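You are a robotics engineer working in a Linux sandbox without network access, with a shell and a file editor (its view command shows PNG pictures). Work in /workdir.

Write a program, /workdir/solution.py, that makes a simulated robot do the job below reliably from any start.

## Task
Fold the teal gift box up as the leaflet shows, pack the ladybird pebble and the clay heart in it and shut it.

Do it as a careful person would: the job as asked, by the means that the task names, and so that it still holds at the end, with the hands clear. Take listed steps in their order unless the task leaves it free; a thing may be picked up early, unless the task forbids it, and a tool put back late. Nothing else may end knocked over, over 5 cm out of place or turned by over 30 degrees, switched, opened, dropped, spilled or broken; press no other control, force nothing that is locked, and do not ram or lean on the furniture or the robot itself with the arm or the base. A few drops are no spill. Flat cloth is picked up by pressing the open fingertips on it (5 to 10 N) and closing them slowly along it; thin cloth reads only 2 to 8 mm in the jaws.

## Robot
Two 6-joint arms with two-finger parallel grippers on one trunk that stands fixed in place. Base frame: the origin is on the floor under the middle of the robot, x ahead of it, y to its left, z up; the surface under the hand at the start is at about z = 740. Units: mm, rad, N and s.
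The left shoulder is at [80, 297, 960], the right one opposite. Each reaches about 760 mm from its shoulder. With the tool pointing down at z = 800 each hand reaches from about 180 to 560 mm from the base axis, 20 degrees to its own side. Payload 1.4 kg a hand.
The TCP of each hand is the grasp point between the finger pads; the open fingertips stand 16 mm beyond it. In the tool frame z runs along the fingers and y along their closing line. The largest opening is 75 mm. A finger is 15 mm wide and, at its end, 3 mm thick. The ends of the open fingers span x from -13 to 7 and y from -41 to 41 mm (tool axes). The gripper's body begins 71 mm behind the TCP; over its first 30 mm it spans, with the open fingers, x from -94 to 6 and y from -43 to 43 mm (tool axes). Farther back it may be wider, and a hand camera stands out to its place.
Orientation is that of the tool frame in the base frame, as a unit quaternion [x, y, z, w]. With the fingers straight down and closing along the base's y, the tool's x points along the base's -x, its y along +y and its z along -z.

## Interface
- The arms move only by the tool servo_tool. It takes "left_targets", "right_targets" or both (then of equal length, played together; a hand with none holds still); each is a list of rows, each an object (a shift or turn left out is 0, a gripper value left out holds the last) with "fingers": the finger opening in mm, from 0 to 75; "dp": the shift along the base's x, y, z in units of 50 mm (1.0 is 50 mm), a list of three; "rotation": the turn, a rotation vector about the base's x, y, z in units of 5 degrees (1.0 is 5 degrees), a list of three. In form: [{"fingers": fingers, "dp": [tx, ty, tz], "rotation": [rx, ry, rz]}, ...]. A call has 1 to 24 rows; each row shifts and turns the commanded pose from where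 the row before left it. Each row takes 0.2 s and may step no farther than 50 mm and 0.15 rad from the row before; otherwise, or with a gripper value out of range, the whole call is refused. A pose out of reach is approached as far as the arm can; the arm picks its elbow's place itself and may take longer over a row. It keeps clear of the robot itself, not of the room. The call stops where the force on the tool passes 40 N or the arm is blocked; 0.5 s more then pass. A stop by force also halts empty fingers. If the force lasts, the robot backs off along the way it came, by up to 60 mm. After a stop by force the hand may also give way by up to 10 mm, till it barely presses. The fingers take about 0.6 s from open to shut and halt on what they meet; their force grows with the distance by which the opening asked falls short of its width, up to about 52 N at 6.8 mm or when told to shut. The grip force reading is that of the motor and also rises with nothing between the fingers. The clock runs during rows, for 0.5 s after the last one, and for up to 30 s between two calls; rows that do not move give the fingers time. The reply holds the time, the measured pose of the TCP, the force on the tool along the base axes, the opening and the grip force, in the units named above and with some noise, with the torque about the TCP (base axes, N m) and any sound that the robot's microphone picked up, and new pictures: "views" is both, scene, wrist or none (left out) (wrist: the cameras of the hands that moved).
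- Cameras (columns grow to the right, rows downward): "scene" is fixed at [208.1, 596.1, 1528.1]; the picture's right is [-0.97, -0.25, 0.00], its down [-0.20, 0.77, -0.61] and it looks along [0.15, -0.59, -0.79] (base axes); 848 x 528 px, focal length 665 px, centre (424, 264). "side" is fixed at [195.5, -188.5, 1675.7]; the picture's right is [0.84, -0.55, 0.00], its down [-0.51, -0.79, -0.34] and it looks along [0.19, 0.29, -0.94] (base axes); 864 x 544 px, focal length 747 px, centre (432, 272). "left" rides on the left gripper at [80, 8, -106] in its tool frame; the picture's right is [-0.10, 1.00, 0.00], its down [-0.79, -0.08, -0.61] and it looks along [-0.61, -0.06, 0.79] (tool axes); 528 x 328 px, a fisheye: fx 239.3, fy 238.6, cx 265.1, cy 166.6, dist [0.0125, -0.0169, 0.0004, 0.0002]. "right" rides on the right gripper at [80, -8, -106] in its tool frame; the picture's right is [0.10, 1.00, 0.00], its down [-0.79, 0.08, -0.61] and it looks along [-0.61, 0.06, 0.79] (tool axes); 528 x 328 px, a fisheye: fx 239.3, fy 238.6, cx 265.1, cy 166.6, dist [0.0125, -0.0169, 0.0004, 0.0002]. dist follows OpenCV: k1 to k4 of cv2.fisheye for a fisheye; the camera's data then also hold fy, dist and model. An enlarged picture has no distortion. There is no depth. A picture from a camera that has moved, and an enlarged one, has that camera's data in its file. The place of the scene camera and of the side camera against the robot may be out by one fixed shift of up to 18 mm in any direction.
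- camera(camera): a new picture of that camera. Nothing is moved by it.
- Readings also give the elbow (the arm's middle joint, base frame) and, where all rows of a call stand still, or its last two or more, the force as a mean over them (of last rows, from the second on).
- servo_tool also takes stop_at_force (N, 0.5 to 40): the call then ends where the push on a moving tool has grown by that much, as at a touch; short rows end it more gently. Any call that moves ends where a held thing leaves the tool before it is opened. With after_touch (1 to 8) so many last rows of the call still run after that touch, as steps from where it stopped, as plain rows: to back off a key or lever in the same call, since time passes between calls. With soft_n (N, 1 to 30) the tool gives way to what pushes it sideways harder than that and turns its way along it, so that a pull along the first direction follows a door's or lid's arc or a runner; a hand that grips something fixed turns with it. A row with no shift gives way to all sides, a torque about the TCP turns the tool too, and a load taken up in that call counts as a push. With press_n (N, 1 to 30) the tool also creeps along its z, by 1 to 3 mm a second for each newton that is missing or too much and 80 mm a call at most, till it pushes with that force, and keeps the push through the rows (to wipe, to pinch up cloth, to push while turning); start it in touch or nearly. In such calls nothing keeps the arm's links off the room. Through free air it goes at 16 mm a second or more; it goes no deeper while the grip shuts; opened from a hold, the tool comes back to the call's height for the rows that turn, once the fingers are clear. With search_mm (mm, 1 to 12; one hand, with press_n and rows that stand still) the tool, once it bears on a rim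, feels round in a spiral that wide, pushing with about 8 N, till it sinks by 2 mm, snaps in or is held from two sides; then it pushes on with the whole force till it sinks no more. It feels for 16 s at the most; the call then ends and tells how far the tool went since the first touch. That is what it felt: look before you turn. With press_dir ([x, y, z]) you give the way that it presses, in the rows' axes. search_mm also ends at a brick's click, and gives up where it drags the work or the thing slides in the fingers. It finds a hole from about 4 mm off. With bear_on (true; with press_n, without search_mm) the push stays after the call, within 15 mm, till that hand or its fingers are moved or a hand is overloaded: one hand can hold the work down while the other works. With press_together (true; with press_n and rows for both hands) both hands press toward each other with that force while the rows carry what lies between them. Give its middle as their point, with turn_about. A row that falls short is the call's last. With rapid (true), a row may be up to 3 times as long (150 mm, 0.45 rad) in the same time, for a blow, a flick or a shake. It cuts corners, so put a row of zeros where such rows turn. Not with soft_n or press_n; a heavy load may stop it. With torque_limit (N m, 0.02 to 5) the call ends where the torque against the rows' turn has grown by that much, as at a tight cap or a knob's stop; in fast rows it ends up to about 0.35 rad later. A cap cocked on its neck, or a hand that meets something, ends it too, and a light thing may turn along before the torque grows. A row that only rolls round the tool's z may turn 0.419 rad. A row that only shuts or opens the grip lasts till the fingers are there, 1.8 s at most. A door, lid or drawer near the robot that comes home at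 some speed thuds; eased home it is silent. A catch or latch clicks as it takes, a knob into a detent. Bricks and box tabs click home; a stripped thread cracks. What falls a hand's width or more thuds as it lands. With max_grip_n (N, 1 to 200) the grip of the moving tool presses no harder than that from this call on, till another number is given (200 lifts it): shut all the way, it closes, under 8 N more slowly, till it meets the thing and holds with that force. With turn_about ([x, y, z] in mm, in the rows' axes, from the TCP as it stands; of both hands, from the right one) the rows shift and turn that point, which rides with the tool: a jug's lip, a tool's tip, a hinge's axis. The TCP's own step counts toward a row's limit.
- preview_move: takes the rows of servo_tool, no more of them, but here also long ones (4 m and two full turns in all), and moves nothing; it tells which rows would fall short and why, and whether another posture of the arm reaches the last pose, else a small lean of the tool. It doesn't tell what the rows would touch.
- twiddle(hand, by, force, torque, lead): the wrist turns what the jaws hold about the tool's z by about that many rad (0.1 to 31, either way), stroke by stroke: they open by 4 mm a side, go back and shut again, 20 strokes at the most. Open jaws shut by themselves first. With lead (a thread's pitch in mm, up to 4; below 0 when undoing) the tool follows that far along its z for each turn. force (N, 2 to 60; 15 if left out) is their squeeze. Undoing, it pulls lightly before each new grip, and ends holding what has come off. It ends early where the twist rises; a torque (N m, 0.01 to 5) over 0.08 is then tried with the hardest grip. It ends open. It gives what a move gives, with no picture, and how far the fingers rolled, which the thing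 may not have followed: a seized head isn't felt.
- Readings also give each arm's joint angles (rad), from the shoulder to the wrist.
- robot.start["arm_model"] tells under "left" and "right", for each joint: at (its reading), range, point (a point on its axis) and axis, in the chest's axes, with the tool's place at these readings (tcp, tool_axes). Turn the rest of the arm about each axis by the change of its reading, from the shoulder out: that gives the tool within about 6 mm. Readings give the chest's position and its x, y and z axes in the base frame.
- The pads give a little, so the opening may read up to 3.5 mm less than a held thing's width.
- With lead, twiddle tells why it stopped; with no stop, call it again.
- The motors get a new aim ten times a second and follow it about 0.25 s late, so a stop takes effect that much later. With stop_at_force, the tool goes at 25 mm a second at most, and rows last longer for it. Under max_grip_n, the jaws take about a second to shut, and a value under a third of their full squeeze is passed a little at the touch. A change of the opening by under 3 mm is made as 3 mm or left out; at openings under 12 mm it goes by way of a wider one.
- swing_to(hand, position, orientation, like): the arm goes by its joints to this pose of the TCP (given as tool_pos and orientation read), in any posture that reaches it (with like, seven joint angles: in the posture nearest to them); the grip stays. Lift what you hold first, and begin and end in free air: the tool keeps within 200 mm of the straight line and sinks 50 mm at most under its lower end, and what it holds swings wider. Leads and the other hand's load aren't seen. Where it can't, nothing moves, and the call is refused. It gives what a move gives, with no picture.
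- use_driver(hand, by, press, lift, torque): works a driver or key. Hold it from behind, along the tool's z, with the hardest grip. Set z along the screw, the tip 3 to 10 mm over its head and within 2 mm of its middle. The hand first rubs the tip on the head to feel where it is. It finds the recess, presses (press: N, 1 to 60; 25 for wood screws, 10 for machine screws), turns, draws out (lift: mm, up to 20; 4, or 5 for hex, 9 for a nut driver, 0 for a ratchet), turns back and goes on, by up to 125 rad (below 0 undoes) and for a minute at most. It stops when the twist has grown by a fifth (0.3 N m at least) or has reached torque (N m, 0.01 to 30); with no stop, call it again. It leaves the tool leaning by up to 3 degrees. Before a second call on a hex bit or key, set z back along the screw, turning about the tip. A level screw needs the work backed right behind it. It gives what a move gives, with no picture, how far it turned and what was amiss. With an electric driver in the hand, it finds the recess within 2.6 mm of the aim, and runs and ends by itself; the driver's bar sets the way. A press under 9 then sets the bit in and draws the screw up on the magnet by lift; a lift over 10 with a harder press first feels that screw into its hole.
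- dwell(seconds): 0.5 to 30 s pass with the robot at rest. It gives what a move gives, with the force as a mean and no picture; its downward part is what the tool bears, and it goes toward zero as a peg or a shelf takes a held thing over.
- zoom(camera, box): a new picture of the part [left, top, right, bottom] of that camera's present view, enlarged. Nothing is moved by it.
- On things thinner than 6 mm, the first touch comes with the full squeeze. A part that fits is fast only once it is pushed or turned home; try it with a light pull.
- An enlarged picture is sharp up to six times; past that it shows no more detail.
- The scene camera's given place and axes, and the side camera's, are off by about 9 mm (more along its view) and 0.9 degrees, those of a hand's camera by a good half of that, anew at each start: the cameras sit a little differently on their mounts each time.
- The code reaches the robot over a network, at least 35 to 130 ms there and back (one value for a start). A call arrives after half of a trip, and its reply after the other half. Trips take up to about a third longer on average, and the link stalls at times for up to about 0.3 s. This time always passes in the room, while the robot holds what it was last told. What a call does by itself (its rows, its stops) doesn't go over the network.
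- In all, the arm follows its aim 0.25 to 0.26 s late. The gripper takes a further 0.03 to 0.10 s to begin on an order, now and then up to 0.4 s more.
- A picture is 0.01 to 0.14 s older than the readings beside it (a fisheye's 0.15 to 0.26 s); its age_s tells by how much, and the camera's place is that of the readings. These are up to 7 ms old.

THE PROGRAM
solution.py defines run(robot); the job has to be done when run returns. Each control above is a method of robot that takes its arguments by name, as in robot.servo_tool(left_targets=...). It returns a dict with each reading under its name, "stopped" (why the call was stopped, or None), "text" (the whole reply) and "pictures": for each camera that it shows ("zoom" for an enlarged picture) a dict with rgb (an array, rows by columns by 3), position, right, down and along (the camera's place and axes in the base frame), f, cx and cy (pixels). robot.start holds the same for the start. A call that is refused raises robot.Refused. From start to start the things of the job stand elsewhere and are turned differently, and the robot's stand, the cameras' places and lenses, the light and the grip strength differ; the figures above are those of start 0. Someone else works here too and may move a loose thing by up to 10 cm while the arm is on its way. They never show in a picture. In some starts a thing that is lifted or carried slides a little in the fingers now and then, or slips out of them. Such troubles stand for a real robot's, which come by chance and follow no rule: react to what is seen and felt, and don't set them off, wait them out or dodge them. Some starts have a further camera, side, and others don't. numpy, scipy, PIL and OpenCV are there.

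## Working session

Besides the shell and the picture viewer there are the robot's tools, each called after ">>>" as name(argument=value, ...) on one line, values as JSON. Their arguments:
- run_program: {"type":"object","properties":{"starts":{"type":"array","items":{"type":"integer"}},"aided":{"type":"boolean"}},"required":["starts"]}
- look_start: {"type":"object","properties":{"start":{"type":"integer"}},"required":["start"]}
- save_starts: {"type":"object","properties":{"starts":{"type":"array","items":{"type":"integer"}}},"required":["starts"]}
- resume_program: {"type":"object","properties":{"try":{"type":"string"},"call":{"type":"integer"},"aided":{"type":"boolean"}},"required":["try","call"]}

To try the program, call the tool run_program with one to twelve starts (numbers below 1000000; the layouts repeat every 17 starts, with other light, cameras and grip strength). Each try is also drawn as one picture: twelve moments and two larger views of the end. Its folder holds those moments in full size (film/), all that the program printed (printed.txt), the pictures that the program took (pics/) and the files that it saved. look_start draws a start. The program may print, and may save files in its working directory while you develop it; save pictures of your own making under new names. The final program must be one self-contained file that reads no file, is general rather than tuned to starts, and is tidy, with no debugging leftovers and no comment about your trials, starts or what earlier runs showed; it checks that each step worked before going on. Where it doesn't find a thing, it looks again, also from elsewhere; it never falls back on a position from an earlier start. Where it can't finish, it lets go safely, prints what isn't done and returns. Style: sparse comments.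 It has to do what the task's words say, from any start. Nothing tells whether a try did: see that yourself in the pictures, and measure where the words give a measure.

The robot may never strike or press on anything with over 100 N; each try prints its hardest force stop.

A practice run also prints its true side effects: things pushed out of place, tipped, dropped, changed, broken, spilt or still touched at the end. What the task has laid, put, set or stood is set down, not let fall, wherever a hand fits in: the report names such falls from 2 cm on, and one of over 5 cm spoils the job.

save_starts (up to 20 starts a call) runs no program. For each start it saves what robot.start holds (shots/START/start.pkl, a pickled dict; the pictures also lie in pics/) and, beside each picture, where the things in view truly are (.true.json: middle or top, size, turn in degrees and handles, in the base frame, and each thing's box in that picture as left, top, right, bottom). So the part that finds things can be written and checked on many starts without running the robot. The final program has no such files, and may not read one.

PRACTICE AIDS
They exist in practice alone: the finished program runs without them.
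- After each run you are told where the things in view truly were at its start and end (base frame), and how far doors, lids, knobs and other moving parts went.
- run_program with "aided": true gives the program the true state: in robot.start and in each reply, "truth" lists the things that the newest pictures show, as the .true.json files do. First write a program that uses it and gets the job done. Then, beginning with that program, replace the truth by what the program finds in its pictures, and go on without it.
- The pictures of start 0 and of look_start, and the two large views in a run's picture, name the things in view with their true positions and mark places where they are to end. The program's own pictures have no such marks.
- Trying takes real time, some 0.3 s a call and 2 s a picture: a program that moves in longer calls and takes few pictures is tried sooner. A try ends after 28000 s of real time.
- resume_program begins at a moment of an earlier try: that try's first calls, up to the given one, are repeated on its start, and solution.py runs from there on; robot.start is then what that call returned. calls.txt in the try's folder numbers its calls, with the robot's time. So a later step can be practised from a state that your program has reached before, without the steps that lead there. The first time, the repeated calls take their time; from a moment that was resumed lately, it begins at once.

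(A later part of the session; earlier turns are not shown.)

```bash
cd /workdir && ls && ls src dev && wc -l src/* dev/*.py && cat build.sh
```

```text
build.sh
dev
ed.py
last.sh
lg.py
mont.py
pics
runs
shots
solution.py
src
start0
t1.py
t10.py
t11.py
t12.py
t13.py
t14.py
t15.py
t16.py
t17.py
t18.py
t2.py
t3.py
t4.py
t5.py
t6.py
t7.py
t8.py
t9.py
v
dev:
arm.py
base0.py
base1.py
cal15.py
cal7.py
dbg.py
e1.py
e2.py
e3.py
fake.py
kin.py
track0.py
util.py
x1.py
x2.py
x3.py

src:
a_arm.py
b_box.py
c_view.py
c_world.py
d_hands.py
d_sight.py
e_job.py
f_job.py
   210 src/a_arm.py
    91 src/b_box.py
   172 src/c_view.py
    87 src/c_world.py
   138 src/d_hands.py
   156 src/d_sight.py
   298 src/e_job.py
   276 src/f_job.py
   138 dev/arm.py
    60 dev/base0.py
    71 dev/base1.py
     3 dev/cal15.py
     4 dev/cal7.py
    84 dev/dbg.py
    19 dev/e1.py
    24 dev/e2.py
    35 dev/e3.py
    45 dev/fake.py
    36 dev/kin.py
    44 dev/track0.py
    12 dev/util.py
    14 dev/x1.py
    19 dev/x2.py
     7 dev/x3.py
  2043 total
#!/bin/bash
cat src/*.py dev/dbg.py dev/cal7.py "$@" > solution.py; python3 -c "import ast;ast.parse(open('solution.py').read())"
```

```bash
cd /workdir && cat src/a_arm.py src/b_box.py
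```

```text
import re
from contextlib import suppress
from functools import cache, cached_property
from itertools import product

import cv2
import numpy as np
from scipy import ndimage as ndi
from scipy.optimize import least_squares
from scipy.spatial import KDTree
from scipy.spatial.transform import Rotation

NAME = {-1: "left", 1: "right"}
TABLE = 740.0
TIP = np.array([1.0, 0.0, 16.0])
STIFFNESS = np.array([80.0, 80.0, 80.0, 10.0, 10.0, 10.0])
FRICTION = np.radians([0.2, 0.36, 0.44, 0.36, 0.24, 0.28])
BACKLASH = np.radians([0.12, 0.04, 0, 0, 0.04, 0.05])
SAG = np.radians([0, 0.05, 0.02, 0.45, 0.5, 0])
WEIGHTS = np.triu(np.ones((6, 6))) * np.array([0, 1.47, 0.98, 0.47, 0.4, 0.6]) * 9.81e-3

# Balls (x, y, z, radius) that cover a finger and the rest of the hand, from the fingertips.
FINGER = np.array([(0, 0, -5, 5), (-6, 0, -17, 9), (-3, 0, -33, 9), (-23, 0, -33, 10), (-9, 3, -55, 15), (-36, 3, -55, 16), (-12, 9, -76, 19), (-48, 8, -76, 21)])
PALM = np.array([(x, y, -102, 21) for x in (-13, -45, -77) for y in (-27, 0, 27)] + [(-45, 0, -138, 35), (-45, 0, -178, 40), (22, 0, -115, 12), (48, 0, -122, 14), (88, 0, -132, 32)])

inv, norm = np.linalg.inv, np.linalg.norm


class Trouble(Exception):
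    pass


def cos(deg):
    return np.cos(np.radians(deg))


def sin(deg):
    return np.sin(np.radians(deg))


def rot(v):
    return cv2.Rodrigues(np.asarray(v, float))[0]


def rotvec(R):
    return Rotation.from_matrix(R).as_rotvec()


def unit(v):
    v = np.asarray(v, float)
    return v / (norm(v, axis=-1, keepdims=True) + 1e-12)


def wrap(deg):
    return (deg + 180) % 360 - 180


def steps(a, b, size):
    return np.linspace(a, b, int(np.ceil(abs(b - a) / size)) + 1)


def frame(p=(0, 0, 0), R=np.eye(3)):
    T = np.eye(4)
    T[:3, :3], T[:3, 3] = R, p
    return T


def twist(x):
    return frame(x[:3], rot(x[3:6]))


def on_table(x, y, yaw):
    return frame([x, y, TABLE], rot([0, 0, np.radians(yaw)]))


def turn_about(point, axis, deg):
    R = rot(np.radians(deg) * np.asarray(axis))
    return frame(point - R @ point, R)


def apply(T, P):
    return np.asarray(P, float) @ T[:3, :3].T + T[:3, 3]


def blend(A, B, s):
    return frame(A[:3, 3] + s * (B - A)[:3, 3], rot(s * rotvec(B[:3, :3] @ A[:3, :3].T)) @ A[:3, :3])


def tool(point, wrist, camera, side=1):
    """Fingertips at point, with the wrist and the camera that way from them; side -1 mirrors all in x."""
    mirror = np.array([side, 1.0, 1.0])
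    z, x = -unit(wrist * mirror), camera * mirror
    x = unit(x - z * (z @ x))
    return frame(point * mirror, np.c_[x, np.cross(z, x), z])


def shifted(T, *by):
    return frame(by) @ T


def backed(T, by):
    return T @ frame([0, 0, -by])


def camera_pose(picture):
    return frame(picture["position"], rot(rotvec(np.c_[picture["right"], picture["down"], picture["along"]])))


class Arm:
    """Kinematics of one arm, as its motors read it and as it truly stands."""

    KEEP = [0, 1, 3, 4, 5, 6]

    def __init__(self, name, start):
        model, chest = start["arm_model"][name], np.array(start["chest position"])
        self.name = name
        self.at, self.range, point, axis = (np.array(model[k])[self.KEEP] for k in ("at", "range", "point", "axis"))
        self.point, self.axis = point + chest, unit(axis)
        self.tcp = frame(model["tcp"] + chest, rot(rotvec(np.array(model["tool_axes"]).T)))
        self.errors = np.zeros(18)  # joint offsets, arm's foot, camera's mount
        self.read(start)
        self.settle()
        self.mount = inv(self.reading) @ camera_pose(start["pictures"][name])

    def read(self, reply):
        get = lambda key: np.array(reply[f"{self.name}_{key}"])
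        self.reading = frame(get("tool_pos"), Rotation.from_quat(get("orientation")).as_matrix())
        self.q = self.solve(self.reading, get("joint angles")[self.KEEP], self.nominal)[0]
        self.opening = float(get("opening"))

    def settle(self):
        self.command, self.aim_q, self.load, self.lead = self.reading, self.q, np.zeros(6), np.zeros(6)

    def nominal(self, q):
        R, t = np.eye(3), np.zeros(3)
        points, axes = np.empty((6, 3)), np.empty((6, 3))
        for j, (p, a) in enumerate(zip(self.point, self.axis)):
            points[j], axes[j] = R @ p + t, R @ a
            R = R @ rot(a * (q[j] - self.at[j]))
            t = points[j] - R @ p
        return frame(t, R) @ self.tcp, points, axes

    def true(self, q):
        T, points, axes = self.nominal(q)
        centres = np.array([points[0], points[1:3].mean(0), points[2:4].mean(0), *points[4:], apply(T, [-44, 0, -95])])
        lever = WEIGHTS @ centres - WEIGHTS.sum(1)[:, None] * points
        torque = axes[:, 1] * lever[:, 0] - axes[:, 0] * lever[:, 1]
        T, points, axes = self.nominal(q + self.errors[:6] + SAG * torque)
        foot = frame(self.point[0]) @ twist(self.errors[6:12]) @ frame(-self.point[0])
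        return foot @ T @ frame(TIP), apply(foot, points), axes @ foot[:3, :3].T

    def camera(self, q):
        return self.true(q)[0] @ frame(-TIP) @ self.mount @ twist(self.errors[12:])

    def solve(self, goal, q, model):
        for _ in range(30):
            T, points, axes = model(q)
            miss = np.r_[goal[:3, 3] - T[:3, 3], 200 * rotvec(goal[:3, :3] @ T[:3, :3].T)]
            if norm(miss) < 0.03:
                break
            J = np.c_[np.cross(axes, T[:3, 3] - points), 200 * axes]
            step = np.linalg.solve(J @ J.T + (20 + miss @ miss / 4) * np.eye(6), J @ miss)
            q = np.clip(q + step * min(1, 0.5 / np.abs(step).max()), *self.range.T)
        return q, norm(miss)

    def posture(self, goal):
        """Joint angles for goal, or None if the arm can't take it with room to spare."""
        out = apply(goal, [-45, 0, -182]) - self.point[0]
        q, miss = self.solve(goal, np.array([-np.arctan2(out[1], out[0]), 0.8, 1.5, 0.8, 1.57, 0]), self.true)
        spare = min(*(q - self.range[:, 0]), *(self.range[:, 1] - q))
        bulk = apply(goal, [[88, 0, -132], [-45, 0, -110], [-45, 0, -182]])
        near_trunk = (bulk[:, 0] < [215, 240, 230]) & (bulk[:, 2] < 950)
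        cramped = near_trunk.any() or norm((bulk[0] - self.point[0])[:2]) < 120
        return q if miss < 1 and spare > 0.08 and q[2] > 0.65 and not cramped else None

    def balls(self, q, opening):
        T, points, axes = self.true(q)
        finger = FINGER + (0, opening / 2, 0, 0)
        hand = np.r_[finger, finger * (1, -1, 1, 1), PALM]
        links = [apply(T, [-45, 0, -182]) + 68 * axes[4], *np.linspace(points[3], points[2], 5)]
        return np.c_[np.r_[apply(T, hand[:, :3]), links], np.r_[hand[:, 3], [40] * 6]]

    @property
    def pose(self):
        return self.true(self.q)[0]

    @property
    def aim(self):
        return self.true(self.aim_q)[0]

    @property
    def links(self):
        return self.q - BACKLASH * self.lead / FRICTION

    def target(self, goal, load):
        """The command that brings the tips to goal and has the soft joints push there with load."""
        q = self.solve(goal, self.aim_q, self.true)[0]
        self.lead = np.clip(self.lead + 1.6 * (q - self.aim_q), -FRICTION, FRICTION)
        self.aim_q, self.load = q, load
        T, points, axes = self.true(q)
        torque = np.c_[np.cross(axes, T[:3, 3] - points), axes] @ load / 1000
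        return self.nominal(q + self.lead + torque * (1 / STIFFNESS + SAG))[0]

    def row(self, target, opening):
        old, new = self.command, self.command if target is None else target
        shift, turn = (new - old)[:3, 3], rotvec(new[:3, :3] @ old[:3, :3].T)
        part = 1 / max(1, norm(shift) / 49, norm(turn) / 0.148)
        self.command = blend(old, new, part)
        row = {"dp": (part * shift / 50).tolist(), "rotation": (part * np.degrees(turn) / 5).tolist()}
        return row if opening is None else dict(row, fingers=float(opening))


CARD = 3.0
PIVOT = np.array([0.0, 37, 0])  # the flat blank needs least room to turn about this point
CORNER = [(47.5 + 20 * cos(a), 241 + 20 * sin(a)) for a in (0, 30, 60, 90)]

# The flat blank, x along its length and y toward the lid. name: parent, hinge point, way out from it, outline.
MIDDLE = {
    "base": (None, (0, 0), (0, 1), [(83, -49), (83, 49)]),
    "front": ("base", (0, -49), (0, -1), [(80, -110), (80, -49)]),
    "back": ("base", (0, 49), (0, 1), [(80, 49), (80, 110)]),
    "lid": ("back", (0, 110), (0, 1), [(72.3, 110), (72.3, 204.3)]),
    "tuck": ("lid", (0, 204.3), (0, 1), [(67.5, 204.3), *CORNER]),
}
PAIRED = {
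    "front ear": ("front", (80, 0), (1, 0), [(80, -108.3), (100, -106.5), (125, -91.5), (125, -52.5), (80, -52.5)]),
    "back ear": ("back", (80, 0), (1, 0), [(80, 52.5), (125, 52.5), (125, 91.5), (100, 106.5), (80, 108.3)]),
    "wing": ("lid", (72.3, 0), (1, 0), [(72.3, 112.5), (92, 119.5), (101, 126), (113, 138), (124.3, 153), (124.3, 181), (72.3, 199.6)]),
    "outer": ("base", (83, 0), (1, 0), [(83, -50.6), (144.2, -50.6), (144.2, 50.6), (83, 50.6)]),
    "top": ("outer", (144.2, 0), (1, 0), [(144.2, -46.5), (151, -46.3), (151, 46.3), (144.2, 46.5)]),
    "inner": ("top", (151, 0), (1, 0), [(151, -46.3), (210.7, -43.8), (210.7, 43.8), (151, 46.3)]),
}


class Panel:
    def __init__(self, parent, hinge, out, outline):
        self.parent, self.outline = parent, np.array(outline, float)
        self.hinge, self.out = np.array([*hinge, CARD / 2]), np.array([*out, 0.0])
        self.axis = np.cross(self.out, [0, 0, 1])
        self.normals = unit(np.roll(self.outline, -1, 0) - self.outline)[:, ::-1] * (1, -1)

    def finish(self, children):
        """Sets up the solid's bounding planes, which of them are teal, and points along its edges."""
        middles = (self.outline + np.roll(self.outline, -1, 0)) / 2
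        creases = np.any([np.abs((middles - p.hinge[:2]) @ p.out[:2]) < 0.1 for p in (self, *children)], 0)
        sides = np.c_[self.normals, np.zeros(len(middles)), -np.sum(self.normals * middles, 1)]
        self.planes, self.teal = np.r_[sides, [(0, 0, 1, -CARD), (0, 0, -1, 0)]], np.r_[creases, True, True]
        self.corners = np.c_[self.outline, np.full(len(middles), CARD / 2)]
        self.middle = self.corners.mean(0)
        self.radius = norm(self.corners - self.middle, axis=1).max() + 1
        edges = zip(self.outline, np.roll(self.outline, -1, 0) - self.outline, self.normals)
        self.rim = np.array([(*a + s * unit(d), z, *n, 0) for a, d, n in edges for s in np.arange(2, norm(d) - 1, 4) for z in (0, CARD)])
        grid = np.array(list(product(range(-200, 201, 16), range(-104, 261, 16), [CARD / 2])))
        self.dots = grid[self.beyond(grid) < 0]

    def beyond(self, P):
        return (P[..., :2] @ self.normals.T - np.sum(self.normals * self.outline, 1)).max(-1)

    def distance(self, P):
        return np.hypot(np.maximum(self.beyond(P), 0), P[..., 2] - CARD / 2)


def make_panels():
    panels = {name: Panel(*spec[:3], spec[3] + [(-x, y) for x, y in spec[3][::-1]]) for name, spec in MIDDLE.items()}
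    for side in NAME:
        for name, (parent, hinge, _, outline) in PAIRED.items():
            parent = (parent, side) if parent in PAIRED else parent
            panels[name, side] = Panel(parent, (side * hinge[0], 0), (side, 0), [(side * x, y) for x, y in outline[::side]])
    for name, panel in panels.items():
        panel.finish([child for child in panels.values() if child.parent == name])
        panel.hinges = [name, *panels[panel.parent].hinges] if panel.parent else []
    return panels


PANELS = make_panels()
HINGES = list(PANELS)[1:]


def folded(angles, place=None):
    """For each panel, the transform from the flat blank to its folded place."""
    frames = {"base": np.eye(4) if place is None else on_table(*place)}
    for name in HINGES:
        panel = PANELS[name]
        frames[name] = frames[panel.parent] @ turn_about(panel.hinge, panel.axis, angles.get(name, 0))
    return frames


def dots(angles, place=None):
    return np.concatenate([apply(T, PANELS[name].dots) for name, T in folded(angles, place).items()])


def corners(angles, place):
    return np.concatenate([apply(T, PANELS[name].corners) for name, T in folded(angles, place).items()])


def turned(place, yaw):
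    return np.r_[apply(on_table(*place), PIVOT)[:2] - apply(on_table(0, 0, yaw), PIVOT)[:2], yaw]


def flap(side, *angles):
    return dict(zip([("outer", side), ("top", side), ("inner", side)], angles))
```

```bash
cd /workdir && cat src/c_view.py
```

```text
THETA = np.linspace(0, 1.4, 1400)


class View:
    """A picture, the pose of its camera, and the balls of the robot that may hide things in it."""

    def __init__(self, picture, pose, balls):
        self.pose, self.hits = pose, {}
        self.centre, self.focal = np.array([picture["cx"], picture["cy"]]), np.array([picture["f"], picture.get("fy", picture["f"])])
        self.radii = THETA * (1 + THETA[:, None] ** (2, 4, 6, 8) @ picture["dist"]) if picture.get("model") == "fisheye" else np.tan(THETA)
        self.rgb = cv2.GaussianBlur(picture["rgb"].astype(np.float32), (0, 0), 0.7)
        self.size = np.array(self.rgb.shape[1::-1])
        self.tint = self.rgb @ np.float32([-1, 0.5, 0.5])
        self.purity = self.tint / (self.rgb @ np.float32([1, 0.5, 0.5]) + 10)
        self.teal = np.clip((self.purity - 0.17) / 0.16, 0, 1)
        self.clear = self.sight(balls)

    def project(self, P):
        d = apply(inv(self.pose), P)
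        r = np.hypot(d[..., 0], d[..., 1]) + 1e-9
        return d[..., :2] * (np.interp(np.arctan2(r, d[..., 2]), THETA, self.radii) / r)[..., None] * self.focal + self.centre

    def rays(self, pixels):
        d = (pixels - self.centre) / self.focal
        theta = np.interp(norm(d, axis=-1, keepdims=True), self.radii, THETA)
        return np.concatenate([unit(d) * np.sin(theta), np.cos(theta)], -1) @ self.pose[:3, :3].T

    def ground(self, pixels, height):
        rays, origin = self.rays(pixels), self.pose[:3, 3]
        return origin[:2] + rays[..., :2] * (TABLE + height - origin[2]) / np.minimum(rays[..., 2:], -0.01)

    def sight(self, balls):
        """How far each pixel sees before it meets the robot."""
        pixels = np.stack(np.meshgrid(*(np.arange(1.5, n, 4) for n in self.size)), -1)
        rays = self.rays(pixels)
        depth = 2000.0 * (rays @ self.pose[:3, 2] > 0.52)
        for *centre, radius in balls:
            to = centre - self.pose[:3, 3]
            depth = np.where(rays @ to > np.sqrt(abs(to @ to - (radius + 3) ** 2)), np.minimum(depth, norm(to) - radius), depth)
        return cv2.resize(depth.astype(np.float32), self.size, interpolation=cv2.INTER_NEAREST)

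    def shows(self, P):
        return sample(self.clear, self.project(P), 0) > norm(P - self.pose[:3, 3], axis=-1)

    def meet(self, rays, name, T):
        """Which rays meet this panel, how far off, and whether on a teal face rather than a cut edge."""
        panel, origin = PANELS[name], self.pose[:, 3]
        to = apply(T, panel.middle) - origin[:3]
        near = np.flatnonzero(rays @ to > np.sqrt(max(to @ to - panel.radius ** 2, 0)))
        planes = panel.planes @ inv(T)
        speed = planes[:, :3] @ rays[near].T + 1e-12
        t = -(planes @ origin)[:, None] / speed
        enter = np.where(speed < 0, t, -1)
        depth = enter.max(0)
        hit = (depth > 0) & (depth < np.where(speed > 0, t, np.inf).min(0))
        return near[hit], depth[hit], panel.teal[enter[:, hit].argmax(0)]

    @cached_property
    def grid(self):
        pixels = np.random.default_rng(0).uniform(0, self.size - 1, (16000, 2))
        pixels = pixels[sample(self.clear, pixels, 0) > 500]
        return self.rays(pixels), sample(self.teal, pixels)

    def misfit(self, frames):
        """Falls with each teal pixel that the model covers and rises with each other one."""
        rays, teal = self.grid
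        for name, T in frames.items():
            if name not in self.hits or (self.hits[name][0] != T).any():
                self.hits[name] = T, self.meet(rays, name, T)
        return np.sum(1 - 2 * teal[nearest(len(rays), [hit for _, hit in self.hits.values()])[1]])

    def edges(self, frames):
        """Points where the model shows a border of teal: places, panel numbers, pixels and outward normals."""
        P = np.concatenate([apply(T, PANELS[name].rim[:, :3]) for name, T in frames.items()])
        along = np.concatenate([np.cross(PANELS[name].rim[:, 3:], (0, 0, np.sign(T[:3, 2] @ (self.pose - T)[:3, 3]))) @ T[:3, :3].T for name, T in frames.items()])
        owners = np.repeat(np.arange(len(PANELS)), [len(panel.rim) for panel in PANELS.values()])
        pixels = self.project(P)
        normals = unit(self.project(P + along) - pixels)[:, ::-1] * (1, -1)
        keep = self.shows(P)
        for inside in (True, False):
            rays = self.rays(pixels[keep] + (-1.5 if inside else 1.5) * normals[keep])
            depth, teal = nearest(len(rays), [self.meet(rays, *item) for item in frames.items()])
            behind = depth - norm(P[keep] - self.pose[:3, 3], axis=1)
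            keep[keep] = (teal == inside) & (behind > -6) & ((behind < 6) | (not inside))
        return P[keep], owners[keep], pixels[keep], normals[keep]

    def border(self, pixels, normals, reach):
        """How far along each normal the teal really ends; NaN where it doesn't."""
        s = np.arange(-reach - 3, reach + 3.1, 0.5)
        lines = pixels[:, None] + s[:, None] * normals[:, None]
        tint, purity = sample(self.tint, lines), sample(self.purity, lines)
        drop = tint[:, 3:-7] - tint[:, 7:-3]
        before, peak, after = drop[:, :-2], drop[:, 1:-1], drop[:, 2:]
        inner, outer = purity[:, :-12], np.minimum(purity[:, 9:-3], purity[:, 12:])
        score = (peak >= before) * (peak > after) * (inner > 0.22) * np.clip(peak / (tint[:, :-12].clip(0) + 8) - 0.12, 0, 0.2) * np.clip(inner - outer - 0.1, 0, 0.2)
        pick = np.arange(len(pixels)), (score / (1 + (s[6:-6] / reach) ** 2)).argmax(1)
        offsets = s[6:-6][pick[1]] + 0.25 * (before - after)[pick] / np.minimum((before + after - 2 * peak)[pick], -1e-6)
        within = (np.abs(lines[:, 6:-6][pick] - self.size / 2) < self.size / 2 - 5).all(1)
        return np.where((score[pick] > 0) & within, offsets, np.nan)


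def sample(image, pixels, order=1):
    return ndi.map_coordinates(image, [pixels[..., 1], pixels[..., 0]], order=order)


def nearest(count, hits):
    depth, teal = np.full(count, np.inf), np.zeros(count, bool)
    for index, far, face in hits:
        closer = far < depth[index]
        depth[index[closer]], teal[index[closer]] = far[closer], face[closer]
    return depth, teal


def search(views, angles, place, spread, count=1):
    """The places within spread of place where the model covers most teal and least else."""
    P, scores = dots(angles)[::3], 0
    yaws = steps(-spread[2], spread[2], min(7, spread[2] / 3))
    shifts = np.array(list(product(*(steps(-s, s, min(20, s / 5)) for s in spread[:2]), [0])))
    for view in views:
        cover = cv2.GaussianBlur((2 * view.teal - 1) * (view.clear > 500), (0, 0), 2)
        scores += np.array([sample(cover, view.project(apply(on_table(*place + (0, 0, yaw)), P) + shifts[:, None]), 0).mean(1) for yaw in yaws])
    return [place + shifts[k] + (0, 0, yaws[i]) for i, k in zip(*np.unravel_index(np.argsort(-scores, None)[:count], scores.shape))]


def descend(views, place, angles, moved):
    """Changes the place and the moved hinges one at a time till the model's teal best covers that in the views."""
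    def cost(change):
        frames = folded({**angles, **{name: angles[name] + by for name, by in zip(moved, change[3:])}}, place + change[:3])
        return sum(view.misfit(frames) for view in views) + 0.4 * np.abs(change).sum()

    change = np.zeros(3 + len(moved))
    for shifts, swings in (((-8, -4, 0, 4, 8), range(-24, 25, 4)), ((-4, -2, 0, 2, 4), range(-8, 9, 2)), ((-1, 0, 1), (-2, 0, 2))):
        for k, way in enumerate(np.eye(len(change))):
            change = min((change + way * by / (1 + (k == 2)) for by in (shifts if k < 3 else swings)), key=cost)
    return cost(change), place + change[:3], {**angles, **{name: angles[name] + by for name, by in zip(moved, change[3:])}}


CARRIED = np.array([[hinge in panel.hinges for hinge in HINGES] for panel in PANELS.values()])


class Fit:
    """Pulls the model's edges onto the borders of teal by changing its place, its hinges and the cameras' poses."""

    def __init__(self, views, place, angles, spread, play, reaches):
        spread = np.r_[spread, np.tile(np.repeat(play, 3), len(views))] + 1e-6
        x, poses = np.zeros(len(spread)), [view.pose for view in views]
        self.place, self.angles = place, angles
        for reach in reaches:
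            frames = folded(self.angles, self.place)
            J, offsets, self.owners = map(np.concatenate, zip(*(self.rows(view, k, len(views), frames, reach) for k, view in enumerate(views))))
            self.matched, found = np.abs(offsets) < 1.5, np.isfinite(offsets)
            J, wanted = J[found], offsets[found] + J[found] @ x
            for scale in (1, 0.5, 0.3, 0.25):
                weights = 0.3 / (1 + ((J @ x - wanted) / (scale * reach)) ** 2) ** 2 / max(1, reach / 3) ** 2
                self.information = (J.T * weights) @ J + np.diag(spread ** -2)
                x = np.linalg.solve(self.information, (J.T * weights) @ wanted)
            self.place, self.angles = place + x[:3], {name: angles[name] + change for name, change in zip(HINGES, x[3:])}
            for view, pose, change in zip(views, poses, x[3 + len(HINGES):].reshape(-1, 6)):
                view.pose, view.hits = pose @ twist(change), {}
        self.share = self.matched.sum() / (len(self.matched) + 1)

    @staticmethod
    def rows(view, k, count, frames, reach):
        P, owners, pixels, normals = view.edges(frames)
        gain = np.stack([np.sum((view.project(P + 0.1 * e) - pixels) * normals, 1) * 10 for e in np.eye(3)], 1)
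        turning = lambda T, point, axis: np.radians(np.cross(P - apply(T, point), gain) @ (T[:3, :3] @ axis))
        hinges = np.stack([turning(frames[name], PANELS[name].hinge, PANELS[name].axis) for name in HINGES], 1) * CARRIED[owners]
        cameras, R = np.zeros((len(P), 6 * count)), view.pose[:3, :3]
        cameras[:, 6 * k:6 * k + 6] = -np.c_[gain @ R, np.cross(P - view.pose[:3, 3], gain) @ R]
        return np.c_[gain[:, :2], turning(frames["base"], (0, 0, 0), (0, 0, 1)), hinges, cameras], view.border(pixels, normals, reach), owners
```

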